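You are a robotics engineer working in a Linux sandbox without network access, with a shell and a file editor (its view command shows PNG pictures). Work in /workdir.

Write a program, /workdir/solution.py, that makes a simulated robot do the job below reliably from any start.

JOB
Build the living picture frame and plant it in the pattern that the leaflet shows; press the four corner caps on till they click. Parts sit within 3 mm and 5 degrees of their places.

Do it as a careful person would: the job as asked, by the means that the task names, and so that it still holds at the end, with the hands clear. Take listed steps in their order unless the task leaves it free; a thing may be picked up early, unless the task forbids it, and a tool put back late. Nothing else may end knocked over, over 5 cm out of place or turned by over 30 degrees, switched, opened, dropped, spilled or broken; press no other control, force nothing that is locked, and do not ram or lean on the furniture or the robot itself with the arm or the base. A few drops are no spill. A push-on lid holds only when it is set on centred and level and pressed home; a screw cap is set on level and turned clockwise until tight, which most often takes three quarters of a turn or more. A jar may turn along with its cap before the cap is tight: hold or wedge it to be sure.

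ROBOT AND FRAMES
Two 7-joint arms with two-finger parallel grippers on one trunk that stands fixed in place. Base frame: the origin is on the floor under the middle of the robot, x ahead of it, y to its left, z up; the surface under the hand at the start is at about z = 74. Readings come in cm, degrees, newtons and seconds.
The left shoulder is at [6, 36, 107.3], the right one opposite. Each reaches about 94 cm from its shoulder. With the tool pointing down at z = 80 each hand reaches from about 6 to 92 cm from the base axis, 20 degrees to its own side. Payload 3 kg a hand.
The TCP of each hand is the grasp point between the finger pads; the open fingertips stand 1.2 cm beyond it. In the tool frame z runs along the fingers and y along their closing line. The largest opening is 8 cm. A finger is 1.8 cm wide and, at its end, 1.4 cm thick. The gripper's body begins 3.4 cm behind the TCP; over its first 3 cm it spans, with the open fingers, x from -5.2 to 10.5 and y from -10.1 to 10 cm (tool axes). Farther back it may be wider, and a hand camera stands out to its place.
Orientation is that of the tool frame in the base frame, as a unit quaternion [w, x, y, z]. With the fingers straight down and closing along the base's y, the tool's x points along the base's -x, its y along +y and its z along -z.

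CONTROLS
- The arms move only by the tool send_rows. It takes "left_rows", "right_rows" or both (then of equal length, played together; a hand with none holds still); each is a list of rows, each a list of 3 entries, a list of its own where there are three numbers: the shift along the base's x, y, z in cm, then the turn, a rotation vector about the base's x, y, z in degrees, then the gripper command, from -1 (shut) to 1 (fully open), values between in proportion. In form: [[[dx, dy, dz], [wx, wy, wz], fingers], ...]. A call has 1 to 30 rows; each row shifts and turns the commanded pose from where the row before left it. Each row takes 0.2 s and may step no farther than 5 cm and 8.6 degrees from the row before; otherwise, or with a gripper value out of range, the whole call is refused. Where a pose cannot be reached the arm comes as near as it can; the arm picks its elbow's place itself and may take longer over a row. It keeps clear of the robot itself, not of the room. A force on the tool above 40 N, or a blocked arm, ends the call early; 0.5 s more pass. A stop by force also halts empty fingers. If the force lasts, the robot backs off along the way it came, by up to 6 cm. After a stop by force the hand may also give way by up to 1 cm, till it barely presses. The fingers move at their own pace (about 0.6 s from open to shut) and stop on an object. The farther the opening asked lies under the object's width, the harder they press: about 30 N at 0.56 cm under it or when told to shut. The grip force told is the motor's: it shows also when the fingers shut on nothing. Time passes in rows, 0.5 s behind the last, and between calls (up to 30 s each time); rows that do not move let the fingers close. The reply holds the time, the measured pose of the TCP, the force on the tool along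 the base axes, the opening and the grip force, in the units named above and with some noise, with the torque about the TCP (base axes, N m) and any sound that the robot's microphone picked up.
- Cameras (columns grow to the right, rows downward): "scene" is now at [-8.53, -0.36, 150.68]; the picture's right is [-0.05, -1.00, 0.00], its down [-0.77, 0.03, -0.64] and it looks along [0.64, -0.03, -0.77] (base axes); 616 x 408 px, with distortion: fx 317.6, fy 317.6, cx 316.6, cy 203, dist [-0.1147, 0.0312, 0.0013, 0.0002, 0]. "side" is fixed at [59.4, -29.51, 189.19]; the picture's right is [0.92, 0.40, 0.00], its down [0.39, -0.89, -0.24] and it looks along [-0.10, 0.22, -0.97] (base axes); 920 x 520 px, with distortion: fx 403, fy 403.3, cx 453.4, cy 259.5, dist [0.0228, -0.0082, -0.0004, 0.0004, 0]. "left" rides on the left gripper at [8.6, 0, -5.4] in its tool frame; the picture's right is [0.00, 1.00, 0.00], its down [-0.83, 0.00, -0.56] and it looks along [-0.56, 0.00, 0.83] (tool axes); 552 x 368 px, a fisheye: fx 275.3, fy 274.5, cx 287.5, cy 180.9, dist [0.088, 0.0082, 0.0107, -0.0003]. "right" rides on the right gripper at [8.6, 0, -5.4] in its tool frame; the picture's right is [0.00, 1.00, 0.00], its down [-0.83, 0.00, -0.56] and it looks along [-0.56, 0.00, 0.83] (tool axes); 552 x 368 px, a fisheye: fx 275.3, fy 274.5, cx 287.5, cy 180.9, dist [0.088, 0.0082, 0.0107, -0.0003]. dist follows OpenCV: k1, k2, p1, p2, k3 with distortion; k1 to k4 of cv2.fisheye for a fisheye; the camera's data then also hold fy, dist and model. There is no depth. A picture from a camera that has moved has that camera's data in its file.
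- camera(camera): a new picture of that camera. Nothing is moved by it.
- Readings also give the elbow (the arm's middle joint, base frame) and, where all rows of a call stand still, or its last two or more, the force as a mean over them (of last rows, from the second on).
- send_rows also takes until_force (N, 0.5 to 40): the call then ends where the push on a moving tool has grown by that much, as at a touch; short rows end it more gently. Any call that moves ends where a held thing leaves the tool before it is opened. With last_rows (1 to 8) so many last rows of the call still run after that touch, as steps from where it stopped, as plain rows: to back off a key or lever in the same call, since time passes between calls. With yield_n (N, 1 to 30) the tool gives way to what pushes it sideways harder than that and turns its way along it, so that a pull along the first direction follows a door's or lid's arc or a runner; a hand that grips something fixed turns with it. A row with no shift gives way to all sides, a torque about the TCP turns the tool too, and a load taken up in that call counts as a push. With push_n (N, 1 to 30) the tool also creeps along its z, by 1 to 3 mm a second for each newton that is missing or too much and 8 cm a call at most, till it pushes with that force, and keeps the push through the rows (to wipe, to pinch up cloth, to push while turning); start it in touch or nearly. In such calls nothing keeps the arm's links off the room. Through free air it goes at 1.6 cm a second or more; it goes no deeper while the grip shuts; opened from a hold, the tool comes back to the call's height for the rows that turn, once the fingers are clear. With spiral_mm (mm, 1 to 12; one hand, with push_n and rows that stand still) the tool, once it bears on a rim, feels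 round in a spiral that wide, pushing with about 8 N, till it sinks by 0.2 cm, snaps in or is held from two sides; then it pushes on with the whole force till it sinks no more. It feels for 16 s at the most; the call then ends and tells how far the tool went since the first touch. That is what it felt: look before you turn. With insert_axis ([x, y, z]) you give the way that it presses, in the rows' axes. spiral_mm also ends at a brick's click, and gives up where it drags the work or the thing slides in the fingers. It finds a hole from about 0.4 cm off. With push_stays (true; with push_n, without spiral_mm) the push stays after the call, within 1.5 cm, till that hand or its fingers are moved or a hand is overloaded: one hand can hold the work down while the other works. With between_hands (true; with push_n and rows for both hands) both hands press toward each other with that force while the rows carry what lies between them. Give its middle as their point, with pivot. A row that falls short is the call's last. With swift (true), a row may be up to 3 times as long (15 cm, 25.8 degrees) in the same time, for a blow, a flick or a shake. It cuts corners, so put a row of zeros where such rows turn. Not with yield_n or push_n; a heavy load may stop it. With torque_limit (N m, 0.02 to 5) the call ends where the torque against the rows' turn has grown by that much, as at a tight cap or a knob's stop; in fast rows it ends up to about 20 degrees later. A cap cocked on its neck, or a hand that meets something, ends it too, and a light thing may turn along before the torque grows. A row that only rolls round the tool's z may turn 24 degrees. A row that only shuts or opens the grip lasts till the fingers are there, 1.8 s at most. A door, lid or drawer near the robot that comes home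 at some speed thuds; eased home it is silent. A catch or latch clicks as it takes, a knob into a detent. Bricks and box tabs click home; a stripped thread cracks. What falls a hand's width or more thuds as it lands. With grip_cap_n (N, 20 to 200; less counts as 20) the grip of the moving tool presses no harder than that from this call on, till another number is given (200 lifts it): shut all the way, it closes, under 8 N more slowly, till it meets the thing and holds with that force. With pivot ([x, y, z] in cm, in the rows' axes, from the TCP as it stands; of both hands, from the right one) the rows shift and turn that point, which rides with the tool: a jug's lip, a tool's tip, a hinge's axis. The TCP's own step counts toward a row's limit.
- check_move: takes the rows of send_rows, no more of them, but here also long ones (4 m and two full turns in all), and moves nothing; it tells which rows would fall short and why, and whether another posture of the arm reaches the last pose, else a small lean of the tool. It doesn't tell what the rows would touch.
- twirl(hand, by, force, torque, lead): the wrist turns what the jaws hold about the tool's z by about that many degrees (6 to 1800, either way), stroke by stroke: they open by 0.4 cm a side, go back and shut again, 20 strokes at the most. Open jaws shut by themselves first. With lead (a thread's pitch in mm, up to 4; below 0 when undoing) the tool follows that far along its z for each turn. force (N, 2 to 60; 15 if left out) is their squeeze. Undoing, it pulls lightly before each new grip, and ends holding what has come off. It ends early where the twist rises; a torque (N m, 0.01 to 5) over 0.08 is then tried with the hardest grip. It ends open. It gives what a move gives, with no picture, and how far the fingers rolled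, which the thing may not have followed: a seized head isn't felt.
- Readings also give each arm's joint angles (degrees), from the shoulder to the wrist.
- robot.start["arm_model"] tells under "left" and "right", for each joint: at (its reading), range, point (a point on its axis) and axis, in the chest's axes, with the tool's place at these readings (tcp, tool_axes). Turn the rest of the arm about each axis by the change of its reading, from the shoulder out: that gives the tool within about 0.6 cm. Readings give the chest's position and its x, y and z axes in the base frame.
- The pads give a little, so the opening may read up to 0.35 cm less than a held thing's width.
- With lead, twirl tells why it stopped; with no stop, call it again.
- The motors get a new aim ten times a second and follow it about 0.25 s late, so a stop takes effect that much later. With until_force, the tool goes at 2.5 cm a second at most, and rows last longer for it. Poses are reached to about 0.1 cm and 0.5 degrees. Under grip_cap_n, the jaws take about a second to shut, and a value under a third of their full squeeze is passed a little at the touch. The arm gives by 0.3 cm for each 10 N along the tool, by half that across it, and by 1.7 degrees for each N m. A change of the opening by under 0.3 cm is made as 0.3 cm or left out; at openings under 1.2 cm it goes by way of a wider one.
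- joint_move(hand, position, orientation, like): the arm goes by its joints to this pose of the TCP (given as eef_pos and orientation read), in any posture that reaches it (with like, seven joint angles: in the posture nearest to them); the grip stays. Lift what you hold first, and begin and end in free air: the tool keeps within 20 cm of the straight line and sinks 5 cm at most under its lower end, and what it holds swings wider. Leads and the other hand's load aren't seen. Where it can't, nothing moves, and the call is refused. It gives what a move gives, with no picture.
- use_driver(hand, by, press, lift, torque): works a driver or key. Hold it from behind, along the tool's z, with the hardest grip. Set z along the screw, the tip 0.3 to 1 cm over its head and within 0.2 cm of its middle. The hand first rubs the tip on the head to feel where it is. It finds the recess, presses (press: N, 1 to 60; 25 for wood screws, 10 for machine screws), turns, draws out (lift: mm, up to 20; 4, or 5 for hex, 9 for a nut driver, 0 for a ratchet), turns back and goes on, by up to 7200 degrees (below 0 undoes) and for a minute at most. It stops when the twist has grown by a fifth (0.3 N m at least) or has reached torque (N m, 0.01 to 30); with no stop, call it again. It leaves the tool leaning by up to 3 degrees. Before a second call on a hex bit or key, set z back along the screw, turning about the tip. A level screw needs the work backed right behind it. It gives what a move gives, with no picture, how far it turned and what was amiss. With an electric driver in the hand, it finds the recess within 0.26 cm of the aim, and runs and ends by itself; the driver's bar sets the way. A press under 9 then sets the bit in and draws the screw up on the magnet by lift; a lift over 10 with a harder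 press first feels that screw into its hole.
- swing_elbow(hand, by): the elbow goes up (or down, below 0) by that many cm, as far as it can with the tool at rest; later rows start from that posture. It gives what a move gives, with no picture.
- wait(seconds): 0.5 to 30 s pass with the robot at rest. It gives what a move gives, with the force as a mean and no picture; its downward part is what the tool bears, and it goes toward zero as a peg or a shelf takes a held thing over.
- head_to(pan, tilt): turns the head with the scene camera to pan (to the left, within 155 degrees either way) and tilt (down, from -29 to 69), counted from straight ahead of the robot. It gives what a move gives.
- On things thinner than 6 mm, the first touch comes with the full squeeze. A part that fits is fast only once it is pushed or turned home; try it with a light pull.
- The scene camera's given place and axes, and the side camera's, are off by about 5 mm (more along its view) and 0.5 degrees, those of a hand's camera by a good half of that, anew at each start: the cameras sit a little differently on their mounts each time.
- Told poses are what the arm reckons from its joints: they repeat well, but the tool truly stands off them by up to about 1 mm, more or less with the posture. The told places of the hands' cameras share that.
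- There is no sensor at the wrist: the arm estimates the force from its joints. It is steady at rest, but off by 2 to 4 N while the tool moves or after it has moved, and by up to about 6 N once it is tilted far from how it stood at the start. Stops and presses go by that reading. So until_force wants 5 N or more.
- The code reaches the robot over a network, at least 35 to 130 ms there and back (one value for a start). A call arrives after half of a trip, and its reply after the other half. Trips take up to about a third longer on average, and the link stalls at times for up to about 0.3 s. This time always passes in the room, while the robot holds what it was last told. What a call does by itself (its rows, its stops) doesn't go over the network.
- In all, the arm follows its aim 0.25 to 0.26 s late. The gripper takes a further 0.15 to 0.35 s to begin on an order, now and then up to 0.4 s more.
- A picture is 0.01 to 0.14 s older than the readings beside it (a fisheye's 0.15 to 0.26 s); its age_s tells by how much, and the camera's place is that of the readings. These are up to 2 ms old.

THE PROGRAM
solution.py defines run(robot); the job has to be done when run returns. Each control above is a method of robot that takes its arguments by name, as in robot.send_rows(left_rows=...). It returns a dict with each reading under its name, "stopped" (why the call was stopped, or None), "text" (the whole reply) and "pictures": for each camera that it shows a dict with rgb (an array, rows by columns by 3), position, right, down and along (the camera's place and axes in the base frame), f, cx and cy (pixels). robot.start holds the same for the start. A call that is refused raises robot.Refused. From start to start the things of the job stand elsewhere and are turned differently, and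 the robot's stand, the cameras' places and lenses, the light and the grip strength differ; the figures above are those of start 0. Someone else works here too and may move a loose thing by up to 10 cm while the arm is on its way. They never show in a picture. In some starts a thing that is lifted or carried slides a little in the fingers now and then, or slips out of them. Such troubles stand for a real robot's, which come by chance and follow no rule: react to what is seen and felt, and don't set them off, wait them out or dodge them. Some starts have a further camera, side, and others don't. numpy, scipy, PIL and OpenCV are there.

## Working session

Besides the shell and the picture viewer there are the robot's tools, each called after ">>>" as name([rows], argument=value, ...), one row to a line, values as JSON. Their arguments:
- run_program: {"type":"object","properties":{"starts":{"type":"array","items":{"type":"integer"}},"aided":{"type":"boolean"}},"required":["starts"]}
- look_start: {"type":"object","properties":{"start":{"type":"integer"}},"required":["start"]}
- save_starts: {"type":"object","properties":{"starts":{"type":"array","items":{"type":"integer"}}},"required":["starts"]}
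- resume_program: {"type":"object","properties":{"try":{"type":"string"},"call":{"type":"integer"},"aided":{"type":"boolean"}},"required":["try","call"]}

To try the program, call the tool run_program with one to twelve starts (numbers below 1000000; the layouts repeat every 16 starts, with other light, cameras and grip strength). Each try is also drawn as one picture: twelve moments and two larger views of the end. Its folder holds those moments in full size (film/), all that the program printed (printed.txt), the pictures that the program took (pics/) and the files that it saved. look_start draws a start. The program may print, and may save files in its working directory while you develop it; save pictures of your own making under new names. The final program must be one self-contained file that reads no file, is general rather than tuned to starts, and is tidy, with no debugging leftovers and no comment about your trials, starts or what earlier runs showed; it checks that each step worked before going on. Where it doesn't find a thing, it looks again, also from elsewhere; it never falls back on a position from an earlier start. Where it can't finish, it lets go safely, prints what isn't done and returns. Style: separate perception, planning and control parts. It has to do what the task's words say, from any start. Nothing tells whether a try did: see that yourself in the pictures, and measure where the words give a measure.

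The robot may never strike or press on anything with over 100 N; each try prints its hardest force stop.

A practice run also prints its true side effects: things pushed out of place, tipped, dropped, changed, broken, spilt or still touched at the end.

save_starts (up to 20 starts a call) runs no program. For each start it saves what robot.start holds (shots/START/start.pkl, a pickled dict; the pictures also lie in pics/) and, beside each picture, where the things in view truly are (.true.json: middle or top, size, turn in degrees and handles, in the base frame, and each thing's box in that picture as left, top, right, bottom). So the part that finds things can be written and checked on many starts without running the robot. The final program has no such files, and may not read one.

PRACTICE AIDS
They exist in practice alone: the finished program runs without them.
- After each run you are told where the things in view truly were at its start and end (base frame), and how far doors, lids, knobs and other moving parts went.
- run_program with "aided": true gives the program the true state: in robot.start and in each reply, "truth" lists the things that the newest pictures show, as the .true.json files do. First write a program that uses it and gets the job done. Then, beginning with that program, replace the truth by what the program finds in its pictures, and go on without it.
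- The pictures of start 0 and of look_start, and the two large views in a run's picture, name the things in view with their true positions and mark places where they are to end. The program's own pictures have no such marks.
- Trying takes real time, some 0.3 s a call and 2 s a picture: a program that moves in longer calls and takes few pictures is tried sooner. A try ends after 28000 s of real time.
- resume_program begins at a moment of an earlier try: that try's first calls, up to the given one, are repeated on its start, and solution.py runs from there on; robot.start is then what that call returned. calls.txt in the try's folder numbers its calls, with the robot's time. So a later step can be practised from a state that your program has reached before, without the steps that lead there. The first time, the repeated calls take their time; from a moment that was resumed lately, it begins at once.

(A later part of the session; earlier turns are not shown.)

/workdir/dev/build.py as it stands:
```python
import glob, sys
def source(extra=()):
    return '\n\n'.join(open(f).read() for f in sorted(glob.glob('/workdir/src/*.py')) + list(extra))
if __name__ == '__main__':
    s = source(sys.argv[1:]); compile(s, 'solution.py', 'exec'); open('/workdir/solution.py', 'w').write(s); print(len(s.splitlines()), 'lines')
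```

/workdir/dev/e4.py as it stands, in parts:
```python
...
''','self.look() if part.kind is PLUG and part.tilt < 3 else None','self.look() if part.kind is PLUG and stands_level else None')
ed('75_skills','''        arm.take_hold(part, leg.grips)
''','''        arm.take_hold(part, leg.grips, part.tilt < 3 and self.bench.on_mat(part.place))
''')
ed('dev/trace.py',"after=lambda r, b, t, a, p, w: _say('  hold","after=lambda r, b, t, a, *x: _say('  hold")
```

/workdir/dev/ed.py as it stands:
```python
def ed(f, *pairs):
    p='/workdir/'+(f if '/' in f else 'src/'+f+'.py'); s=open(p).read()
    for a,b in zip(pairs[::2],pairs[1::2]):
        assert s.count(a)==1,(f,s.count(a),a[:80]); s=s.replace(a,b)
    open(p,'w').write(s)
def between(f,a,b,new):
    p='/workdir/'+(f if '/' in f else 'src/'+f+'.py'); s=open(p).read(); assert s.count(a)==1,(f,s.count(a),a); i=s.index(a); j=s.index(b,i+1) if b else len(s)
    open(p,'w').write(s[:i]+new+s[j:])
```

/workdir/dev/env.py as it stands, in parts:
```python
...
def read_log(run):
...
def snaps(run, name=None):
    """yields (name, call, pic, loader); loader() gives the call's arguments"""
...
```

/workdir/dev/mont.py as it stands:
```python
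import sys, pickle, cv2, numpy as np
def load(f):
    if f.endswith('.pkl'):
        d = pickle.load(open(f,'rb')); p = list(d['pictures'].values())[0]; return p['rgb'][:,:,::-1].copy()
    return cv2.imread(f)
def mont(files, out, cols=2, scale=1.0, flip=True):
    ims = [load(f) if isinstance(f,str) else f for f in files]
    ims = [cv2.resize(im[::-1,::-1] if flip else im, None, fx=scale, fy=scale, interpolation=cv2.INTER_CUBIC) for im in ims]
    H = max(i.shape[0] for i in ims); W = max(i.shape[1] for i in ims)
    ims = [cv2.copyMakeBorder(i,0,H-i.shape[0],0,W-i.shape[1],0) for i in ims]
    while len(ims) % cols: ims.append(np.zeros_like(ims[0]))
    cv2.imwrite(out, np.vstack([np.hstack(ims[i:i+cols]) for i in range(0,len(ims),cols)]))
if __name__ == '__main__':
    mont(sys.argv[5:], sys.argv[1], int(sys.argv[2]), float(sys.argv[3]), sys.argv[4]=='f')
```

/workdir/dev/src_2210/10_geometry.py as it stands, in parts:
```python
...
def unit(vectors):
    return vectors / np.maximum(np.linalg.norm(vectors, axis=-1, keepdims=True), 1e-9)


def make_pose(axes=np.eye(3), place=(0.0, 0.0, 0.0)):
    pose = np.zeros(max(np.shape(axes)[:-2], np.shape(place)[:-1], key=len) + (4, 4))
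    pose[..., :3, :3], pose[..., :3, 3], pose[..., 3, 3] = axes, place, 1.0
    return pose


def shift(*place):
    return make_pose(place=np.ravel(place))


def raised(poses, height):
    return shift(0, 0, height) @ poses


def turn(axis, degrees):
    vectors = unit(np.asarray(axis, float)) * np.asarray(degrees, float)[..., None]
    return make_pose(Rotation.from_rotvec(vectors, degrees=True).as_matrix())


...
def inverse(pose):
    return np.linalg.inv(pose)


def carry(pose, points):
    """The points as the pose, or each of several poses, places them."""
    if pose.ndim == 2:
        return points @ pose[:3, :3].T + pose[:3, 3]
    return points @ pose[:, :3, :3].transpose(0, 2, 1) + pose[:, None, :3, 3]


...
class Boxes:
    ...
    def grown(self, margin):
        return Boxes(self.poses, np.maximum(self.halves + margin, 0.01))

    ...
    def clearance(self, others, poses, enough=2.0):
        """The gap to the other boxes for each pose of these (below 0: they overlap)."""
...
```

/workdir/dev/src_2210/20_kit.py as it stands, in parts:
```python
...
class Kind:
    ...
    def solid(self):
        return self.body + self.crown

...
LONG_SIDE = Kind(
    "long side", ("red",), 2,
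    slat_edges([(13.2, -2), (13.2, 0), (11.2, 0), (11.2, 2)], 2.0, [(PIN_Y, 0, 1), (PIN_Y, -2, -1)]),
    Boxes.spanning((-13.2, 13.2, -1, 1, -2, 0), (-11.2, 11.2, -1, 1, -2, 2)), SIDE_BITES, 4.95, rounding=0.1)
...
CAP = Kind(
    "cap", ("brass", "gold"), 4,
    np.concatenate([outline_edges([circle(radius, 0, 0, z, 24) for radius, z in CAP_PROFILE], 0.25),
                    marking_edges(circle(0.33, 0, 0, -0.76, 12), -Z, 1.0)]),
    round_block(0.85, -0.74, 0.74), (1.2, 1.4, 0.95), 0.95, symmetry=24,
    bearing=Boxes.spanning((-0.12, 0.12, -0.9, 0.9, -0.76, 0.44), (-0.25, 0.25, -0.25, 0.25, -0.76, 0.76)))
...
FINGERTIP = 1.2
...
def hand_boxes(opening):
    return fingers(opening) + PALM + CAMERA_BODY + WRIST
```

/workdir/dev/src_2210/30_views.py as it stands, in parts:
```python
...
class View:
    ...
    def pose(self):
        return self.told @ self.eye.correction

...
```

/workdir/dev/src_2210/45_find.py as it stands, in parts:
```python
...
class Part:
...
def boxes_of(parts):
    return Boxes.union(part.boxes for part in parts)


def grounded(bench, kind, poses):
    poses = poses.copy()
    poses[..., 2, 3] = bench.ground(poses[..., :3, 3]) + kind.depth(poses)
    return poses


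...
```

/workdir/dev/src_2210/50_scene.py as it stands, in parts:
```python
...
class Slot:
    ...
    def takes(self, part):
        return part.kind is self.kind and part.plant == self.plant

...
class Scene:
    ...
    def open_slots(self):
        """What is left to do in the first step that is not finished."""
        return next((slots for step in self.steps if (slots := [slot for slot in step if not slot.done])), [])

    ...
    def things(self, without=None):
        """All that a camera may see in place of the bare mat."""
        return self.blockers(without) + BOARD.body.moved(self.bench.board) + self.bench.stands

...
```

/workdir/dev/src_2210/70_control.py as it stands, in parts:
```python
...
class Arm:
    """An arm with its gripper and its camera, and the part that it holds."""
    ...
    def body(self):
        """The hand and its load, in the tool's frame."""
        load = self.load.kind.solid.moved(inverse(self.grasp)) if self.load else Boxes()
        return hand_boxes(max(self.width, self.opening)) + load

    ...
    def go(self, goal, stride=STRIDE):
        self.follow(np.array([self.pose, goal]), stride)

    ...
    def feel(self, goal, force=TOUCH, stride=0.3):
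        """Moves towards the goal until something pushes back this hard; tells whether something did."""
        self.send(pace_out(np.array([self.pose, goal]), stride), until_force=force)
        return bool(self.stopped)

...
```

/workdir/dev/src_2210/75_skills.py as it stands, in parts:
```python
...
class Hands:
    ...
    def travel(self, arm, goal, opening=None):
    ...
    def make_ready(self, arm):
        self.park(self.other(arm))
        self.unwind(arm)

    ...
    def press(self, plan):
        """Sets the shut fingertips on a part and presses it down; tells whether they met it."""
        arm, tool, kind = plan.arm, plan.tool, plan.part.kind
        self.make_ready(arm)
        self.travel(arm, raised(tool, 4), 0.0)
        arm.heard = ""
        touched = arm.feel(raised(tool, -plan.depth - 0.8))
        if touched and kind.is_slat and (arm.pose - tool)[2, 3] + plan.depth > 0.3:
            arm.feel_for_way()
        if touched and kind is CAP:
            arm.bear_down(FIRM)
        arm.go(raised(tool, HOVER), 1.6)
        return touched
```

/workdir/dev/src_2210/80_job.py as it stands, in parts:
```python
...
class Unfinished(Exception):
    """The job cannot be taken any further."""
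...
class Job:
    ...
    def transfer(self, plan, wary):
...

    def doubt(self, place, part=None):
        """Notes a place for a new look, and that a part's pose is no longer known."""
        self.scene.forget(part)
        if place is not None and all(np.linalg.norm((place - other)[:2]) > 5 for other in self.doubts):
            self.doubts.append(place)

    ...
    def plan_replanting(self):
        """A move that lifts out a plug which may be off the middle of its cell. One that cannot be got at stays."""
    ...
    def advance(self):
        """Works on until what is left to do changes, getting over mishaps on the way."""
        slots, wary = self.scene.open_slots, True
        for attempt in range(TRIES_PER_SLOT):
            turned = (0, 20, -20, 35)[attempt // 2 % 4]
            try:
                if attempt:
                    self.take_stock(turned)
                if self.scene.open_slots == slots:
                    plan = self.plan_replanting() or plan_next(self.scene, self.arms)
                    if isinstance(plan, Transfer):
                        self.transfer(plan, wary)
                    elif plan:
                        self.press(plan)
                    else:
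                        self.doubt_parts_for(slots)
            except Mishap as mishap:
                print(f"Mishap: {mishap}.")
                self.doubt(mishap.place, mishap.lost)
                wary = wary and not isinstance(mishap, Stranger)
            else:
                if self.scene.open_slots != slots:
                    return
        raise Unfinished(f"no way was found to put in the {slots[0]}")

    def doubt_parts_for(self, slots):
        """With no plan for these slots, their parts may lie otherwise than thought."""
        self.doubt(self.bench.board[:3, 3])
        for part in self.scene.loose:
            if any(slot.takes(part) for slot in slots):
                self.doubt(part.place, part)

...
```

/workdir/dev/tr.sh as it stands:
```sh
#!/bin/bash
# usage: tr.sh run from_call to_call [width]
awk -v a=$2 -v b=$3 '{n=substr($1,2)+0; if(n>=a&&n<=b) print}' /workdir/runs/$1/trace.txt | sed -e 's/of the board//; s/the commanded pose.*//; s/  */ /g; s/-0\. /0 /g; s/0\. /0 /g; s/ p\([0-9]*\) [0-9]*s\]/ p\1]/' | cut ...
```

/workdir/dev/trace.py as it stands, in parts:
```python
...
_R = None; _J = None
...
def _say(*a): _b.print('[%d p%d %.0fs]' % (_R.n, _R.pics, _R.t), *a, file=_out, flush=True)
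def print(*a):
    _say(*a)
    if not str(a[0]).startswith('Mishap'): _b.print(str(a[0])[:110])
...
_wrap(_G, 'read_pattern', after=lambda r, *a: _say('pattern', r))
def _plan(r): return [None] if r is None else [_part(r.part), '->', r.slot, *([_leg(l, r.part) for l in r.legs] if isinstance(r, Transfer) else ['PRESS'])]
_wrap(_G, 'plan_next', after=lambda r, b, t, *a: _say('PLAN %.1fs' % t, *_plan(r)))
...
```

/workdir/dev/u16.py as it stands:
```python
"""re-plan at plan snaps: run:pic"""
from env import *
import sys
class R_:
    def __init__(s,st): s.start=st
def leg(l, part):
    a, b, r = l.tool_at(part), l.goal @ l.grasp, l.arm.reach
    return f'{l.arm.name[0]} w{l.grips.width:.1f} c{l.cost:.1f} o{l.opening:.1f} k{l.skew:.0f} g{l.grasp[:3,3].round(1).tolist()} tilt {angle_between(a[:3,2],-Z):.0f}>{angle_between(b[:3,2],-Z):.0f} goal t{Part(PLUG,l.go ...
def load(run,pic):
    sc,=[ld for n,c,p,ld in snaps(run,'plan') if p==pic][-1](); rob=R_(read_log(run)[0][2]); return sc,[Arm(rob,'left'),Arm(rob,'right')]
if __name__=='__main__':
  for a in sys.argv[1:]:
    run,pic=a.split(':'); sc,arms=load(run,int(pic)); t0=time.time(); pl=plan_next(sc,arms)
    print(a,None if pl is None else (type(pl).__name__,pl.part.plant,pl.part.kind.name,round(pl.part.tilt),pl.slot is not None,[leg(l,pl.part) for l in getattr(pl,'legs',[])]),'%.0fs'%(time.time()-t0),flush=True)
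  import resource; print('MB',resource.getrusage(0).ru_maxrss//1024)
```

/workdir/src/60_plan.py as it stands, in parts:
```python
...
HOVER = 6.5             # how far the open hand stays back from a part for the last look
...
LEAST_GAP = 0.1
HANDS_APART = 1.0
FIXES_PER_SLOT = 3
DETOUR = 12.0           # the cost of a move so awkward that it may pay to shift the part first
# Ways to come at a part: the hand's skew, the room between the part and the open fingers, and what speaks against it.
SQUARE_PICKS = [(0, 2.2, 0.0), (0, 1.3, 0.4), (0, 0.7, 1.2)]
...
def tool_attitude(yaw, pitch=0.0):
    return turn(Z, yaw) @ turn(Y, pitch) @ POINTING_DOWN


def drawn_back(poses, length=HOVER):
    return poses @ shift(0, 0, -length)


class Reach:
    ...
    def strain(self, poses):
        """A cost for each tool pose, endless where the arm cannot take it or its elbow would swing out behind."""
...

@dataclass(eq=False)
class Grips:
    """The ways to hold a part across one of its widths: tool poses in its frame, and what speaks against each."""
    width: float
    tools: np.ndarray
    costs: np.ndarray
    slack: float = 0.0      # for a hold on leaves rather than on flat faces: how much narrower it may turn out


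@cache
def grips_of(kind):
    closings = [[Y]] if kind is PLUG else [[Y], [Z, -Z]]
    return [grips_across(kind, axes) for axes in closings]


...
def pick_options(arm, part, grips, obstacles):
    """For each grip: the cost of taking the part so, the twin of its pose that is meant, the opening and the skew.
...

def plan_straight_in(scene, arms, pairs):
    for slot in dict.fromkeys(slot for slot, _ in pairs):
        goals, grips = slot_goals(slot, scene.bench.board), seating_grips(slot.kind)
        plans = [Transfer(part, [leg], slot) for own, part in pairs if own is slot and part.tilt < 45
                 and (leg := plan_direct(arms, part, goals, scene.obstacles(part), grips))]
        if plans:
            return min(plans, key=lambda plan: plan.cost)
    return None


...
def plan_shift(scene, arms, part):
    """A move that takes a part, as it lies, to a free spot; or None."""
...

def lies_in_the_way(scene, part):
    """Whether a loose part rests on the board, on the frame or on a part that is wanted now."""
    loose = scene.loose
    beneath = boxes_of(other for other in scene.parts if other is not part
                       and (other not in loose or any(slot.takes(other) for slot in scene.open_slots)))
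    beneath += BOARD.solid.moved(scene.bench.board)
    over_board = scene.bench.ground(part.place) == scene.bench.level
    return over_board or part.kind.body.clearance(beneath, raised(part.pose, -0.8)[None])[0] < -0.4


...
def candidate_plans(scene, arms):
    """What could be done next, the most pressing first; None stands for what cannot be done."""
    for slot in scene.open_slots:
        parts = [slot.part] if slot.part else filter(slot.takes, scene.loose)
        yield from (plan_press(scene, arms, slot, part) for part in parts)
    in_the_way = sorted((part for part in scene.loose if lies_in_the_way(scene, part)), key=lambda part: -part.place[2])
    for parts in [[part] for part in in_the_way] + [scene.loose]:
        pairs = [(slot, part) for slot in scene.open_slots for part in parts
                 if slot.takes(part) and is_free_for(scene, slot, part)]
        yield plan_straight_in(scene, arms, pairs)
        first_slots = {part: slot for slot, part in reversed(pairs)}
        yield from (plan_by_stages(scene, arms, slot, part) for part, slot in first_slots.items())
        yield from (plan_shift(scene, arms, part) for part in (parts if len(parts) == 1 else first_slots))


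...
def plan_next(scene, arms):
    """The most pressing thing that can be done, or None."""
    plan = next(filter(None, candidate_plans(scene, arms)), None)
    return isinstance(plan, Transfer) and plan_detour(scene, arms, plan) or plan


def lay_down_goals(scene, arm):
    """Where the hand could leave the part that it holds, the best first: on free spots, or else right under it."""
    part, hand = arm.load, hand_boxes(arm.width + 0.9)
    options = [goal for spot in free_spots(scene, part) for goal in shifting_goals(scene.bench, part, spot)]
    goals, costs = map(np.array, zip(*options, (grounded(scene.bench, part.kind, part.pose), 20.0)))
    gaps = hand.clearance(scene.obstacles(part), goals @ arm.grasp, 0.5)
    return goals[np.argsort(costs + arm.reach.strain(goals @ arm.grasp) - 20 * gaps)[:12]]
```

```bash
cd /workdir/dev; python3 - <<'E'
from ed import *
ed('60_plan','''def plan_straight_in(scene, arms, pairs):''','''@dataclass(eq=False)
class Shove:
    """How a part that the fingers cannot get round is to be pushed along the ground: from one tool pose to another."""
    part: Part
    arm: "Arm"
    start: np.ndarray
    end: np.ndarray
    cost: float


def plan_straight_in(scene, arms, pairs):''',
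'''def lies_in_the_way(scene, part):''','''def cost_of_taking(arms, part, obstacles):
    return min(pick_options(arm, part, grips, obstacles)[0].min() for arm in arms for grips in grips_of(part.kind))


def plan_shove(scene, arms, part):
    """A push with the shut fingers, to a place from which the part can be taken; or None."""
    kind, obstacles, plans = part.kind, scene.obstacles(part), []
    ground, corners = scene.bench.ground(part.place), kind.body.moved(part.pose).corners().reshape(-1, 3)
    lengthwise = (part.pose if kind.is_slat else scene.bench.site)[:2, 0]
    for yaw, length in itertools.product(np.angle(complex(*lengthwise), True) + np.arange(0, 360, 90), SHOVE_LENGTHS):
        ahead = carry(turn(Z, yaw), X)
        steps = make_pose(place=np.outer(np.linspace(0, length, length + 1), ahead))
        moved = Part(kind, steps[-1] @ part.pose)
        if kind.body.grown(-0.3).clearance(obstacles, steps @ part.pose).min() < 0 \\
                or scene.bench.ground(moved.place) != ground:
            continue
        tip = shift(*(part.place + ahead * (min((corners - part.place) @ ahead) - 2.0))[:2], ground + 0.3)
        starts = np.array([drawn_back(tip @ tool_attitude(yaw + quarter, pitch), FINGERTIP + 0.016 * abs(pitch))
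                           for quarter in range(0, 360, 90) for pitch in range(-30, 31, 10)])
        sweeps = np.concatenate([steps, raised(steps[[0, -1]], HOVER)])[:, None] @ starts
        gaps = hand_boxes(0.0).clearance(obstacles, sweeps.reshape(-1, 4, 4), 1.0).reshape(-1, len(starts)).min(0)
        costs = np.array([arm.reach.strain(sweeps).max(0) for arm in arms]) + np.where(gaps > LEAST_GAP, -gaps, np.inf)
        arm, best = np.unravel_index(costs.argmin(), costs.shape)
        if np.isfinite(costs.min()):
            cost = costs.min() + length / 10 + cost_of_taking(arms, moved, obstacles)
            plans.append(Shove(part, arms[arm], starts[best], steps[-1] @ starts[best], cost))
    return min((plan for plan in plans if np.isfinite(plan.cost)), key=lambda plan: plan.cost, default=None)


def lies_in_the_way(scene, part):''',
'''        yield from (plan_shift(scene, arms, part) for part in (parts if len(parts) == 1 else first_slots))
''','''        for way_out in (plan_shift, plan_shove):
            yield from (way_out(scene, arms, part) for part in (parts if len(parts) == 1 else first_slots))
''',
'''FIXES_PER_SLOT = 3
''','''FIXES_PER_SLOT = 3
SHOVE_LENGTHS = (3, 6, 10, 13, 16, 20)
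''')
ed('75_skills','''        arm.go(raised(tool, HOVER), 1.6)
        return touched
''','''        arm.go(raised(tool, HOVER), 1.6)
        return touched

    def shove(self, plan):
        """Sets the shut fingers down behind a part and pushes it along, as far as it goes freely."""
        arm = plan.arm
        self.make_ready(arm)
        self.travel(arm, raised(plan.start, HOVER), 0.0)
        if not arm.feel(plan.start, stride=0.5):
            arm.feel(plan.end, stride=0.5)
            arm.go(shift(0.5 * unit((plan.start - plan.end)[:3, 3])) @ arm.pose, 0.6)
        arm.go(raised(arm.pose, HOVER), 1.6)
''')
ed('80_job','''    def doubt(self, place, part=None):''','''    def shove(self, plan):
        self.hands.shove(plan)
        self.doubt(plan.part.place + (plan.end - plan.start)[:3, 3] / 2, plan.part)

    def doubt(self, place, part=None):''',
'''                    if isinstance(plan, Transfer):
                        self.transfer(plan, wary)
                    elif plan:
                        self.press(plan)
''','''                    if isinstance(plan, Transfer):
                        self.transfer(plan, wary)
                    elif isinstance(plan, Press):
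                        self.press(plan)
                    elif isinstance(plan, Shove):
                        self.shove(plan)
''')
ed('dev/trace.py',"else ['PRESS'])]","else [type(r).__name__, (r.end - r.start)[:3, 3].round(1) if isinstance(r, Shove) else ''])]","'->', r.slot,","'->', getattr(r, 'slot', None),")
E
cat > q2.py <<'E'
from u16 import *
for pic in (27,45):
    sc,arms=load('050_start354',pic)
    part=[p for p in sc.loose if p.kind is LONG_SIDE and p.tilt>45][0]
    t0=time.time(); pl=plan_shove(sc,arms,part); print('shove',pl and (pl.arm.name,pl.start[:3].round(2).tolist(),(pl.end-pl.start)[:3,3],pl.cost),'%.1fs'%(time.time()-t0))
    if pl:
        part.pose=shift((pl.end-pl.start)[:3,3])@part.pose
        t0=time.time(); pl=plan_next(sc,arms); print('next',pl and [leg(l,part) for l in pl.legs],'%.1fs'%(time.time()-t0))
E
python3 q2.py
```

```text
shove None 24.7s
shove ('left', [[-1.0, 0.06, 0.0, 73.31], [0.06, 1.0, -0.0, 20.49], [-0.0, 0.0, -1.0, 76.42]], array([ -0.92, -15.97,   0.  ]), np.float64(3.312079875760851)) 34.5s
next ['r w4.0 c10.6 o6.2 k0 g[-7.7, 0.5, 0.0] tilt 0>45 goal t45', 'l w2.0 c0.0 o4.2 k0 g[4.9, -0.0, 0.9] tilt 90>0 goal t0'] 11.6s
```

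```bash
cd /workdir; python3 dev/lint.py x; cat > dev/ex14.py <<'E'
_plan1 = plan_next
def plan_next(scene, arms):
    if scene.open_slots[0].kind is CAP or _R.t > 1500: raise Unfinished('enough')
    return _plan1(scene, arms)
E
python3 dev/hyb.py 050_start354 137 dev/ex14.py
```

```text
unknown attrs set()
unused set()
unused local seat_cap {'slot'}
```

>>> resume_program(try="050_start354", call=137, aided=true)

```text
start 354: the program ran to its end; ended at 577 s after 182 calls; force stops 0; side effects: none; picture: runs/051_start354/film.png
truly, at the start (base frame, cm): long frame side middle [60.0, -14.0, 76.9], turned 0.0 degrees; short frame side middle [81.1, -36.3, 76.9], turned -72.0 degrees; long frame side middle [60.0, -19.5, 76.9], turned 0.0 degrees; short frame side middle [66.5, -30.2, 76.9], turned 0.0 degrees; long divider middle [46.5, 5.5, 76.8], turned -90.0 degrees; short divider middle [49.5, -26.0, 76.6], turned 0.0 degrees; short divider middle [49.5, -30.5, 76.6], turned 0.0 degrees; short divider middle [49.5, -35.0, 76.6], turned 0.0 degrees; purple echeveria plug middle [67.4, 24.2, 77.8], turned 130.0 degrees; blue echeveria plug middle [48.1, 48.5, 77.8], turned -90.0 degrees; golden sedum plug middle [68.6, 32.5, 77.9], turned 17.0 degrees; houseleek plug middle [69.4, 52.6, 77.3], turned -4.0 degrees; houseleek plug middle [68.5, 44.7, 77.8], turned -19.0 degrees; golden sedum plug middle [58.0, 46.9, 77.9], turned 126.0 degrees; blue echeveria plug middle [77.8, 38.4, 77.8], turned -16.0 degrees; purple echeveria plug middle [78.7, 48.6, 77.8], turned -41.0 degrees
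truly, at the end (base frame, cm): long frame side middle [68.5, 5.2, 78.1], turned 90.0 degrees; short frame side middle [62.1, -7.0, 78.1], turned 0.0 degrees; long frame side middle [55.7, 5.3, 78.1], turned 90.0 degrees; short frame side middle [62.1, 17.6, 78.1], turned 0.0 degrees; long divider middle [46.5, 5.5, 76.8], turned -90.0 degrees; short divider middle [49.5, -26.0, 76.6], turned 0.0 degrees; short divider middle [49.5, -30.5, 76.6], turned 0.0 degrees; short divider middle [49.5, -35.0, 76.6], turned 0.0 degrees; purple echeveria plug middle [67.4, 24.2, 77.8], turned 130.0 degrees; blue echeveria plug middle [48.1, 48.5, 77.8], turned -90.0 degrees; golden sedum plug middle [68.6, 32.5, 77.9], turned 17.0 degrees; houseleek plug middle [69.4, 52.6, 77.3], turned -4.0 degrees; houseleek plug middle [68.5, 44.7, 77.8], turned -19.0 degrees; golden sedum plug middle [58.0, 46.9, 77.9], turned 126.0 degrees; blue echeveria plug middle [77.8, 38.4, 77.8], turned -16.0 degrees; purple echeveria plug middle [78.7, 48.6, 77.8], turned -41.0 degrees
Stopped, because enough. Not in place: cap at x 6.4, y 12.2 of the board; cap at x 6.4, y -12.2 of the board;
```

```bash
cd /workdir; dev/tr.sh 051_start354 137 260 210 | grep -v -E "held|board \[|among|lined"
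```

```text
[137 p33] examine True 1 [-0.17 -0.04 0.01] [0.18 0.21]
[137 p33] PLAN 50.2s long side [72.3, 5.3, 76.0] t90 -> None Shove [ -1. -16. 0.]
[161 p37] examine True 4 [-0.03 -0.03 0.01] [0.05 0.29]
[161 p37] search 2.0s dropped [] new ['long side [71.4, -10.0, 75.9] t90'] missing [] MB 285
[161 p37] PLAN 7.9s long side [71.4, -10.0, 75.9] t90 -> long side at x -6.5, y 0.0 r c10.5 o6.2 k0 g[-7.7, 0.5, 0.0] yaw 86>180 tilt 0>45 l c0.0 o4.2 k0 g[4.9, -0.0, 0.9] yaw -94>-90 tilt 90>0
[164 p38] track True [ 0.06 0.01 0.03 0.02 -0.11 -0.05] sup 0.99
[169 p38] hold 3.96
[172 p38] !! [] stopped in row 15 (right hand): the arm was blocked; 
[172 p38] Mishap: the right arm did not get through: stopped in row 15 (right hand): the arm was blocked; 
[174 p38] elbow right 66.2 16.5
[200 p44] search 2.1s dropped [] new ['long side [83.9, -21.4, 75.9] t90'] missing [] MB 285
[200 p44] PLAN 7.2s long side [83.9, -21.4, 75.9] t90 -> long side at x -6.5, y 0.0 r c10.8 o6.2 k0 g[-5.0, 0.5, 0.0] yaw 5>184 tilt 10>46 l c0.0 o4.2 k0 g[7.0, -0.0, 0.9] yaw -175>-90 tilt 90>0
[203 p45] track True [ 0.05 -0.01 -0.01 0 0.04 0.07] sup 0.97
[208 p45] hold 3.96
[217 p47] track True [-0.17 -0.02 -0.04 0.05 0.44 -0.24] sup 0.91
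[222 p47] hold 1.98
[236 p49] rise 4.12 [ 0.01 -0.05] F [-1.2 -2.1 0.5]
[240 p50] rise -0.08 [-0.01 -0.04] F [-0.8 -1.4 6.1]
[247 p51] examine True 1 [ 0.09 0.02 0 ] [0.1 0.42]
[247 p51] PLAN 1.2s short side [66.5, -30.2, 76.9] t0 -> short side at x 0.0, y 12.3 r c0.6 o4.2 k0 g[1.6, -0.0, 0.9] yaw -0>-0 tilt 10>10
[251 p52] track True [-0.02 -0.01 -0.02 0.01 0.04 0.05] sup 0.98
[256 p52] hold 1.96
```

View /workdir/runs/051_start354/film.png

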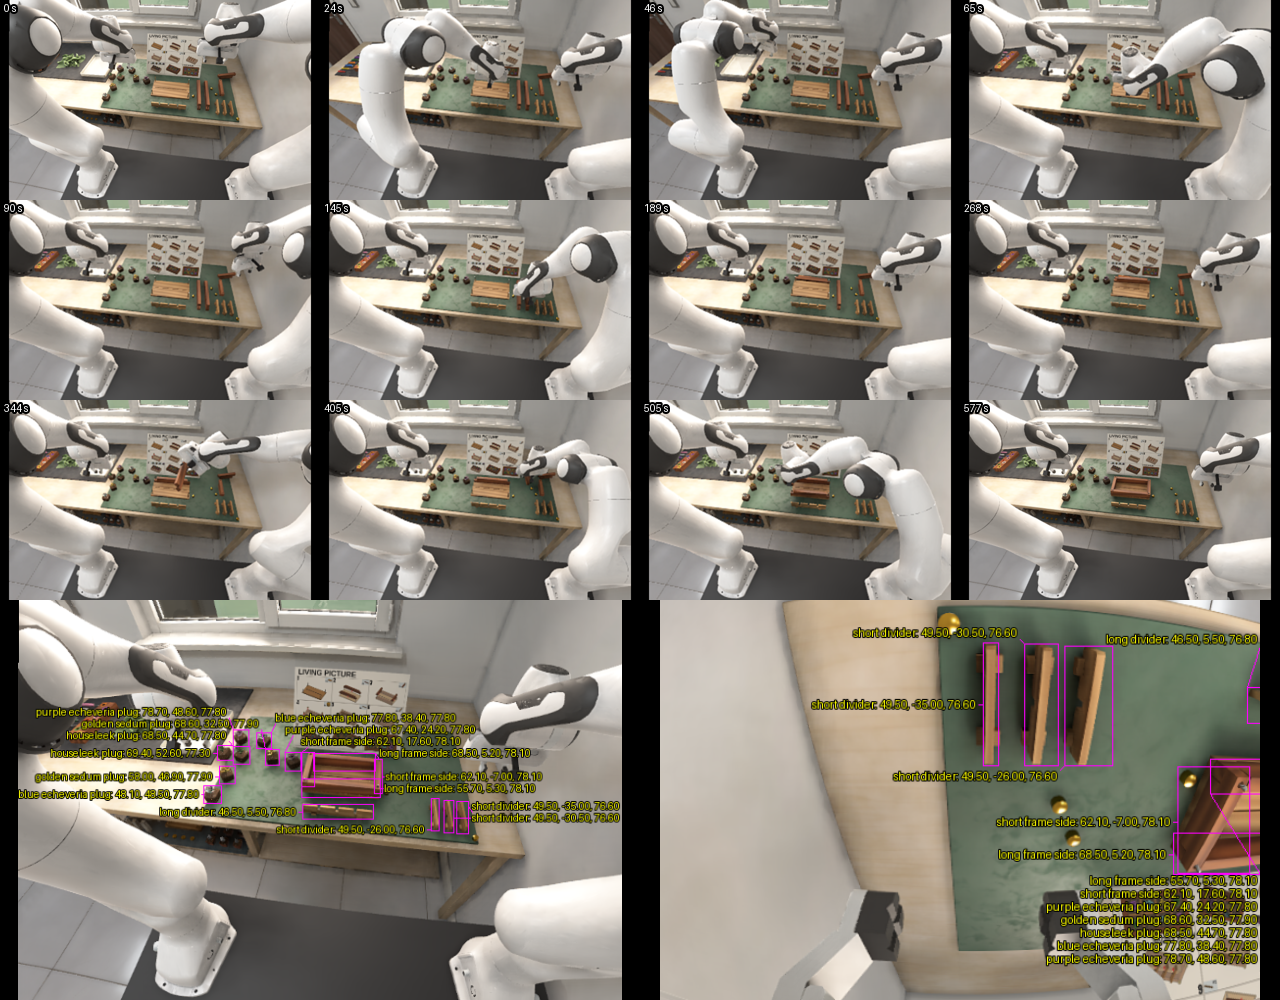

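```bash
cd /workdir/dev; python3 - <<'E'
from env import *
L=read_log('/workdir/runs/051_start354')
for n in range(169,180):
    name,kw,r=L[n]
    if 'right_eef_pos' not in r: continue
    rows=kw.get('right_rows')
    print(n,name,len(rows) if rows else '', np.round(r['right_eef_pos'],1), r['right_joint angles'], r['right_elbow'], r['right_ft_force'], r.get('stopped'), rows and np.round(np.sum([x[0]+x[1] for x in rows],0),1))
print(L[172][2]['text'][:900])
print(np.array([x[0]+x[1] for x in L[172][1]['right_rows']]).round(1))
print([ (j) for j in L[0][2]['arm_model']['right']['range']])
E
grep -l "was blocked" ../runs/0[345]*/trace.txt
```

```text
169 wait  [ 71.  -17.7  76.4] [0.1, 49.3, 17.4, 94.5, -20.5, 39.4, -58.6] [35.11, -33.49, 121.9] [-0.6, -0.7, 0.4] None None
170 send_rows 5 [ 70.9 -17.7  78.2] [-0.4, 47.1, 18.0, 95.5, -20.0, 40.7, -58.9] [34.51, -33.69, 123.09] [-1.7, 0.3, -1.5] None [ 0.   0.   1.8 -0.  -0.   0. ]
171 send_rows 8 [ 70.9 -17.7  90.4] [-3.2, 34.7, 21.9, 97.0, -15.4, 51.4, -61.4] [30.4, -34.31, 128.9] [-0.6, -0.2, -1.6] None [ 0.   0.  12.2 -0.   0.  -0. ]
172 send_rows 16 [62.8 -2.2 96. ] [-35.2, 45.9, 66.2, 115.2, -7.0, 27.8, -147.1] [30.8, -44.19, 126.9] [0.0, -1.0, -0.5] stopped in row 15 (right hand): the arm was blocked; the commanded pose is now the measured one [ -9.2  17.3   6.   45.  -35.1  84.4]
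173 send_rows  [62.8 -2.2 96. ] [-35.2, 45.9, 66.2, 115.2, -7.0, 27.8, -147.1] [30.8, -44.19, 126.9] [-0.1, -1.1, -0.5] None None
174 swing_elbow  [62.8 -2.3 96. ] [9.9, 22.6, 16.5, 111.8, 50.7, 39.7, -183.7] [24.69, -30.31, 133.4] [-0.5, 0.6, -0.8] None None
175 send_rows 30 [ 62.2 -25.3  96. ] [2.0, 11.9, 9.0, 120.9, -2.3, 47.2, 7.7] [20.4, -34.2, 136.49] [-1.7, -0.9, -1.0] None [  -0.6  -22.9    0.   -39.2   55.6 -152. ]
176 send_rows 7 [ 76.4 -25.3  90.3] [3.2, 39.2, 6.8, 86.6, -5.1, 54.2, 6.8] [32.18, -33.49, 126.6] [0.0, -2.6, -1.5] None [14.2  0.  -5.6 -0.   0.  -0. ]
177 wait  [ 76.4 -25.3  90.3] [3.2, 39.2, 6.8, 86.6, -5.1, 54.3, 6.8] [32.18, -33.49, 126.6] [-0.1, -2.5, -1.4] None None
179 send_rows 4 [ 76.2 -22.   84.4] [6.0, 45.3, 6.5, 85.5, -5.9, 49.3, 9.8] [34.01, -32.1, 123.68] [0.2, -0.6, 0.0] None [-0.2  3.2 -5.9 -0.2 -0.   0.1]

[[-0.3  0.5  0.2  1.3 -0.   2.6]
 [-0.5  1.   0.3  2.5 -0.2  5.2]
 [-0.6  1.2  0.4  3.1 -0.6  6.5]
 [-0.6  1.2  0.4  3.1 -1.   6.4]
 [-0.6  1.2  0.4  3.1 -1.3  6.4]
 [-0.6  1.2  0.4  3.1 -1.7  6.3]
 [-0.6  1.2  0.4  3.1 -2.   6.2]
 [-0.6  1.2  0.4  3.1 -2.3  6.1]
 [-0.6  1.2  0.4  3.1 -2.7  5.9]
 [-0.6  1.2  0.4  3.1 -3.   5.8]
 [-0.6  1.2  0.4  3.1 -3.3  5.6]
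 [-0.6  1.2  0.4  3.1 -3.6  5.4]
 [-0.6  1.2  0.4  3.1 -3.9  5.2]
 [-0.6  1.2  0.4  3.1 -4.2  5. ]
 [-0.5  1.   0.3  2.5 -3.5  3.8]
 [-0.3  0.5  0.2  1.3 -1.8  1.9]]
[[-164.0, 164.0], [-99.0, 99.0], [-164.0, 164.0], [6.0, 174.0], [-164.0, 164.0], [-33.0, 179.0], [-209.0, 119.0]]
../runs/051_start354/trace.txt
```

```bash
cd /workdir/dev; cat > q4.py <<'E'
from u16 import *
rng=np.random.default_rng(int(sys.argv[1]))
for r in sorted(glob.glob(f'/workdir/runs/{sys.argv[1]}_*')):
    run=os.path.basename(r); s=int(run.split('start')[1])
    for n,c,p,ld in snaps(run,'plan'):
        sc,=ld()
        if sum(x.done for x in sc.slots)==1: break
    rob=R_(read_log(r)[0][2]); arms=[Arm(rob,'left'),Arm(rob,'right')]
    part=[p for p in sc.loose if p.kind is LONG_SIDE][0]; roll=rng.choice([90,-90]); x=rng.uniform(9.9,12.8)
    part.pose=grounded(sc.bench,LONG_SIDE,sc.bench.board@shift(x,rng.uniform(-1.5,1.5),0)@turn(Z,90+rng.uniform(-2,2))@turn(X,roll))
    t0=time.time(); c0=cost_of_taking(arms,part,sc.obstacles(part)); pl=plan_shove(sc,arms,part)
    print(s%16,roll,'x%.1f'%x,'now %.1f'%c0,'shove',pl and (pl.arm.name,(pl.end-pl.start)[:3,3].round(0),round(pl.cost,1)),'%.0fs'%(time.time()-t0),flush=True)
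E
(python3 q4.py 048 > /tmp/a.txt 2>&1 &) ; python3 q4.py 050 > /tmp/b.txt 2>&1; sleep 20; cat /tmp/a.txt /tmp/b.txt
```

```text
0 90 x11.6 now inf shove None 4s
3 90 x11.8 now inf shove None 3s
5 90 x12.1 now inf shove None 2s
7 -90 x10.1 now inf shove ('right', array([0., 6., 0.]), np.float64(7.6)) 7s
9 -90 x10.9 now inf shove ('right', array([-0.,  6.,  0.]), np.float64(10.7)) 4s
10 90 x12.0 now inf shove None 4s
14 90 x11.8 now inf shove None 2s
15 -90 x11.9 now inf shove None 3s
1 -90 x12.3 now inf shove None 10s
2 -90 x10.6 now inf shove ('left', array([ -1., -20.,   0.]), np.float64(3.5)) 29s
4 -90 x11.1 now inf shove None 7s
6 -90 x11.1 now inf shove ('left', array([ -0., -13.,   0.]), np.float64(6.5)) 16s
8 -90 x12.8 now inf shove None 12s
11 90 x9.9 now inf shove ('left', array([ -0., -16.,   0.]), np.float64(4.4)) 19s
12 -90 x11.9 now inf shove None 4s
13 90 x10.6 now inf shove ('left', array([ -0., -16.,   0.]), np.float64(4.0)) 32s
```

```bash
cd /workdir/dev; cat > q5.py <<'E'
from u16 import *
rng=np.random.default_rng(int(sys.argv[1]))
for r in sorted(glob.glob(f'/workdir/runs/{sys.argv[1]}_*')):
    run=os.path.basename(r); s=int(run.split('start')[1])
    for n,c,p,ld in snaps(run,'plan'):
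        sc,=ld()
        if sum(x.done for x in sc.slots)==1: break
    rob=R_(read_log(r)[0][2]); arms=[Arm(rob,'left'),Arm(rob,'right')]
    part=[p for p in sc.loose if p.kind is LONG_SIDE][0]; roll=rng.choice([90,-90]); x=rng.uniform(9.9,12.8)
    part.pose=grounded(sc.bench,LONG_SIDE,sc.bench.board@shift(x,rng.uniform(-1.5,1.5),0)@turn(Z,90+rng.uniform(-2,2))@turn(X,roll))
    out=[]
    for sg in (1,-1):
        ahead=part.pose[:3,0]*np.sign(part.pose[1,0])*sg; steps=make_pose(place=np.outer(np.arange(26),ahead))
        g=part.kind.body.grown(-.3).clearance(sc.obstacles(part),steps@part.pose); free=np.argmax(g<0) if (g<0).any() else 26
        who=[o.kind.name for o in sc.parts if o is not part and free<26 and part.kind.body.grown(-.3).clearance(o.boxes,(steps@part.pose)[[free]])[0]<0]
        corners=part.kind.body.moved(part.pose).corners().reshape(-1,3)
        tip = shift(*(part.place + ahead * (min((corners - part.place) @ ahead) - 2.0))[:2], sc.bench.ground(part.place) + 0.3)
        yaw=np.angle(complex(*ahead[:2]),True)
        starts = np.array([drawn_back(tip @ tool_attitude(yaw + quarter, pitch), FINGERTIP + 0.016 * abs(pitch)) for quarter in range(0, 360, 90) for pitch in range(-30, 31, 10)])
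        sweeps = np.concatenate([steps[:14], raised(steps[[0, 13]], HOVER)])[:, None] @ starts
        gaps = hand_boxes(0.0).clearance(sc.obstacles(part), sweeps.reshape(-1, 4, 4), 1.0).reshape(-1, len(starts)).min(0)
        st=np.min([a.reach.strain(sweeps).max(0) for a in arms],0); gaps[np.isinf(st)]=-9
        out.append(f'{sg:+d}: free {free} {who} gap {gaps.max():.2f} ({gaps.argmax()//7*90},{gaps.argmax()%7*10-30})')
    need=[L for L in (6,8,10,12,14,16) if np.isfinite(cost_of_taking(arms,Part(LONG_SIDE,shift(0,-L,0)@part.pose),sc.bench.solids+boxes_of(x.part for x in sc.slots if x.part)))]
    print(s%16,roll,'x%.1f'%x,out,need[:1],flush=True)
E
(python3 q5.py 048 > /tmp/a.txt 2>&1 &) ; python3 q5.py 050 > /tmp/b.txt 2>&1; sleep 25; cat /tmp/a.txt /tmp/b.txt
```

```text
0 90 x11.6 ["+1: free 0 ['cap'] gap -0.40 (270,10)", "-1: free 0 ['cap'] gap 0.02 (90,10)"] [12]
3 90 x11.8 ["+1: free 3 ['plug'] gap 0.31 (270,-10)", "-1: free 21 ['short side'] gap -0.81 (90,10)"] [12]
5 90 x12.1 ["+1: free 0 ['cap'] gap -0.98 (270,-20)", "-1: free 0 ['cap'] gap 0.30 (90,-10)"] [10]
7 -90 x10.1 ["+1: free 7 ['plug'] gap 0.31 (270,10)", "-1: free 19 ['short side'] gap -1.06 (270,20)"] [6]
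9 -90 x10.9 ["+1: free 17 ['plug'] gap -0.87 (270,-20)", "-1: free 20 ['short side'] gap -0.91 (90,-20)"] [6]
10 90 x12.0 ["+1: free 0 ['cap'] gap -0.62 (270,10)", "-1: free 0 ['cap'] gap 0.31 (90,-10)"] [10]
14 90 x11.8 ["+1: free 15 ['plug'] gap -1.20 (270,-10)", "-1: free 2 ['cap'] gap 0.31 (90,-10)"] [10]
15 -90 x11.9 ["+1: free 8 ['plug'] gap -0.08 (270,-20)", "-1: free 19 ['short side'] gap -9.00 (0,-30)"] [12]
1 -90 x12.3 ["+1: free 9 ['plug'] gap 0.31 (270,-10)", "-1: free 10 ['cap'] gap -0.45 (90,10)"] [12]
2 -90 x10.6 ["+1: free 19 ['plug'] gap 0.32 (270,0)", "-1: free 23 ['short side'] gap 0.32 (90,10)"] [6]
4 -90 x11.1 ["+1: free 6 ['plug'] gap 0.32 (270,0)", '-1: free 26 [] gap -0.40 (90,10)'] [10]
6 -90 x11.1 ["+1: free 8 ['plug'] gap -0.89 (90,20)", "-1: free 19 ['short side'] gap 0.32 (90,0)"] [6]
8 -90 x12.8 ["+1: free 13 ['plug'] gap 0.15 (270,-10)", "-1: free 4 ['cap'] gap 0.31 (90,-10)"] [12]
11 90 x9.9 ["+1: free 6 ['plug'] gap 0.32 (270,10)", "-1: free 17 ['short side'] gap 0.31 (90,10)"] [6]
12 -90 x11.9 ["+1: free 5 ['plug'] gap 0.31 (270,-10)", "-1: free 18 ['short side'] gap -1.05 (90,-20)"] [10]
13 90 x10.6 ['+1: free 26 [] gap 0.31 (270,10)', "-1: free 17 ['short side'] gap 0.31 (90,10)"] [6]
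```

```bash
cd /workdir/dev; python3 - <<'E'
from ed import *
ed('60_plan','''        for way_out in (plan_shift, plan_shove):
            yield from (way_out(scene, arms, part) for part in (parts if len(parts) == 1 else first_slots))
''','''        yield from (plan_shift(scene, arms, part) for part in (parts if len(parts) == 1 else first_slots))
''',
'''def plan_shove(scene, arms, part):
    """A push with the shut fingers, to a place from which the part can be taken; or None."""
    kind, obstacles, plans = part.kind, scene.obstacles(part), []
''','''def plan_shove(scene, arms, part, obstacles):
    """A push with the shut fingers, to a place from which the part can be taken; or None."""
    kind, plans = part.kind, []
''',
'''def lay_down_goals(scene, arm):''','''def last_resorts(scene, arms):
    """For a part that cannot be taken where it lies: a push, room made round it, or a push past small things."""
    for part in scene.loose:
        if lies_in_the_way(scene, part) or any(slot.takes(part) for slot in scene.open_slots):
            yield plan_shove(scene, arms, part, scene.obstacles(part))
            gaps = {other: gap_between(part, other) for other in scene.loose if other is not part}
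            for other in sorted((other for other in gaps if gaps[other] < ELBOW_ROOM), key=gaps.get):
                plan = plan_shift(scene, arms, other)
                if plan and gap_between(part, Part(other.kind, plan.legs[0].goal)) > gaps[other] + 3:
                    yield plan
            bulky = boxes_of(other for other in scene.parts if other is not part and other.kind is not CAP)
            yield plan_shove(scene, arms, part, scene.bench.solids + bulky)


def gap_between(part, other):
    return part.kind.solid.clearance(other.boxes, part.pose[None], 2 * ELBOW_ROOM)[0]


def lay_down_goals(scene, arm):''',
'''SHOVE_LENGTHS = (3, 6, 10, 13, 16, 20)
''','''SHOVE_LENGTHS = (3, 6, 10, 13, 16, 20)
ELBOW_ROOM = 13.0       # other parts within this gap may keep the hand from a part
''')
ed('80_job','''        slots, wary = self.scene.open_slots, True
''','''        slots, wary, stuck = self.scene.open_slots, True, False
''','''                    plan = self.plan_replanting() or plan_next(self.scene, self.arms)
''','''                    plan = self.plan_replanting() or plan_next(self.scene, self.arms)
                    if stuck and not plan:
                        plan = next(filter(None, last_resorts(self.scene, self.arms)), None)
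''','''                    else:
                        self.doubt_parts_for(slots)
''','''                    else:
                        stuck = True
                        self.doubt_parts_for(slots)
''')
E
cat >> trace.py <<'E'
_lr = last_resorts
def last_resorts(scene, arms):
    for p in _lr(scene, arms):
        if p: _say('RESORT', *_plan(p))
        yield p
E
tail -32 trace.py; cat > q4.py <<'E'
from u16 import *
rng=np.random.default_rng(int(sys.argv[1]))
for r in sorted(glob.glob(f'/workdir/runs/{sys.argv[1]}_*')):
    run=os.path.basename(r); s=int(run.split('start')[1])
    for n,c,p,ld in snaps(run,'plan'):
        sc,=ld()
        if sum(x.done for x in sc.slots)==1: break
    rob=R_(read_log(r)[0][2]); arms=[Arm(rob,'left'),Arm(rob,'right')]
    part=[p for p in sc.loose if p.kind is LONG_SIDE][0]; roll=rng.choice([90,-90]); x=rng.uniform(9.9,12.8)
    part.pose=grounded(sc.bench,LONG_SIDE,sc.bench.board@shift(x,rng.uniform(-1.5,1.5),0)@turn(Z,90+rng.uniform(-2,2))@turn(X,roll))
    t0=time.time(); out=[]
    for i in range(8):
        pl=next(filter(None,last_resorts(sc,arms)),None)
        if isinstance(pl,Transfer): pl.part.pose=pl.legs[0].goal; out.append(pl.part.kind.name+str(carry(inverse(sc.bench.site),pl.part.place)[:2].round())); continue
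        out.append(pl and (pl.arm.name,(pl.end-pl.start)[:3,3].round(0),round(pl.cost,1))); break
    print(s%16,roll,'x%.1f'%x,out,'%.0fs'%(time.time()-t0),flush=True)
E
(python3 q4.py 048 > /tmp/a.txt 2>&1 &) ; python3 q4.py 050 > /tmp/b.txt 2>&1; sleep 45; cat /tmp/a.txt /tmp/b.txt
```

```text
for _n in ('search', 'track', 'track_held', 'board_in', 'board_among', 'examine', 'stranger_near'): _wrap(Scene, _n, lambda *a, _n=_n: _keep(_n, *a))
_wrap(Scene, 'board_among', after=lambda r, b, t, s, v, bd: _say('  among %.1fs' % t, None if r is None else _six(inverse(bd) @ r)[[0, 1, 5]]))
_wrap(Scene, 'search', lambda s, *a: list(s.parts), lambda r, b, t, s, *a: _say('search %.1fs' % t, 'dropped', [_part(p) for p in b if p not in s.parts], 'new', [_part(p) for p in s.parts if p not in b], 'missing', [k.name for k in KINDS if s.missing(k)], 'MB', _resource.getrusage(0).ru_maxrss // 1024))
_wrap(Scene, 'track', lambda s, p, *a: p.pose, lambda r, b, t, s, p, v, *a: _say('  track', r, _six(inverse(b) @ p.pose), 'sup %.2f' % agreement(p.kind, p.pose, [v], s.blockers(p))))
_wrap(Scene, 'track_held', lambda s, p, *a: p.pose, lambda r, b, t, s, p, v, bl, *u: _say('  held', _six(inverse(v.tool) @ p.pose @ inverse(b) @ v.tool), 'sup %.2f' % agreement(p.kind, p.pose, [v], bl.grown(-.05))))
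_wrap(Scene, 'board_in', after=lambda r, b, t, s, v, bd, u=Boxes(): _say('  board', None if r is None else _six(inverse(bd) @ r)[[0, 1, 5]], '%.2f' % agreement(s.assembly, bd if r is None else r, v, u + boxes_of(p for p in s.parts if p in s.loose or not p.kind.is_slat).grown(.25)), _six(inverse(s.bench.site) @ s.bench.board)[[0, 1, 5]]))
_wrap(Scene, 'examine', after=lambda r, b, t, s, slot, p, v, bd: _say('  examine', r, len(v), (p.pose - bd @ slot.pose)[:3, 3], np.array(slot.misfit(bd, p.pose))))
_wrap(Arm, 'take_hold', after=lambda r, b, t, a, *x: _say('  hold %.2f' % a.width))
_wrap(Hands, 'line_up', after=lambda r, b, t, h, a, *x: _say('  lined', (a.load.pose - r)[:2, 3], rotation_vector(a.load.pose @ inverse(r))))
_wrap(Hands, 'lower_into', after=lambda r, b, t, h, a, g, *x, **k: _say('  rise %.2f' % a.rise_over(g), (a.load.pose - g)[:2, 3], 'F', a.force))
_wrap(_G, 'speck_drift', after=lambda r, *a: _say('  drift %.1f' % r))
_wrap(_G, 'landing_error', after=lambda r, *a: _say('  landed %.2f %d' % r))
_wrap(Job, 'plan_replanting', lambda j: [str(s) for s in j.scene.open_slots if s.kind is PLUG and s.part], lambda r, b, t, j: b and _say('REPLANT %.1fs' % t, b, *_plan(r)))
_wrap(Arm, 'unwind', after=lambda r, b, t, a, g: _say('  unwind', a.name, a.winding))
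_wrap(Arm, 'raise_elbow', lambda a: a.winding, lambda r, b, t, a: _say('  elbow', a.name, b, a.winding))
_wrap(Hands, 'touch_board', after=lambda r, *a: _say('touch', r))
_wrap(Hands, 'work_past_laps', after=lambda r, b, t, h, a, g: _say('  WORK went in:', r))
_run = run
def run(robot):
    global _R
    _R = _Logged(robot)
    try:
        _run(_R)
        if 'truth' in robot.start: _R.camera(camera='scene')
    except Exception as e:
        _say(_traceback.format_exc()); _b.print('CRASH', repr(e)[:150])
    finally: _say('END cpu %.0f' % _time.process_time(), 'MB', _resource.getrusage(0).ru_maxrss // 1024)
_lr = last_resorts
def last_resorts(scene, arms):
    for p in _lr(scene, arms):
        if p: _say('RESORT', *_plan(p))
        yield p
0 90 x11.6 ['plug[ -8. -19.]', ('left', array([  0., -20.,   0.]), np.float64(3.7))] 42s
3 90 x11.8 ['plug[-8. 19.]', ('right', array([-0., 16.,  0.]), np.float64(3.4))] 25s
5 90 x12.1 ['plug[-10.  21.]', ('left', array([ -0., -13.,   0.]), np.float64(4.5))] 28s
7 -90 x10.1 [('right', array([0., 6., 0.]), np.float64(7.6))] 5s
9 -90 x10.9 [('right', array([-0.,  6.,  0.]), np.float64(10.7))] 3s
10 90 x12.0 ['plug[-8. 21.]', ('right', array([ -0., -16.,   0.]), np.float64(3.5))] 36s
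14 90 x11.8 ['plug[-8. 19.]', 'plug[-16.  17.]', ('left', array([ -0., -16.,   0.]), np.float64(6.3))] 26s
15 -90 x11.9 ['plug[-2. 19.]', None] 11s
1 -90 x12.3 ['plug[-2. 19.]', 'plug[-8. 29.]', ('right', array([-1., 16.,  0.]), np.float64(3.9))] 35s
2 -90 x10.6 [('left', array([ -1., -20.,   0.]), np.float64(3.5))] 25s
4 -90 x11.1 ['plug[-8. 21.]', ('left', array([  1., -20.,   0.]), np.float64(3.2))] 31s
6 -90 x11.1 [('left', array([ -0., -13.,   0.]), np.float64(6.5))] 13s
8 -90 x12.8 ['cap[ -8. -21.]', ('left', array([  0., -16.,   0.]), np.float64(4.8))] 28s
11 90 x9.9 [('left', array([ -0., -16.,   0.]), np.float64(4.4))] 14s
12 -90 x11.9 ['plug[ -8. -19.]', ('right', array([ 0., 16.,  0.]), np.float64(6.0))] 19s
13 90 x10.6 [('left', array([ -0., -16.,   0.]), np.float64(4.0))] 29s
```

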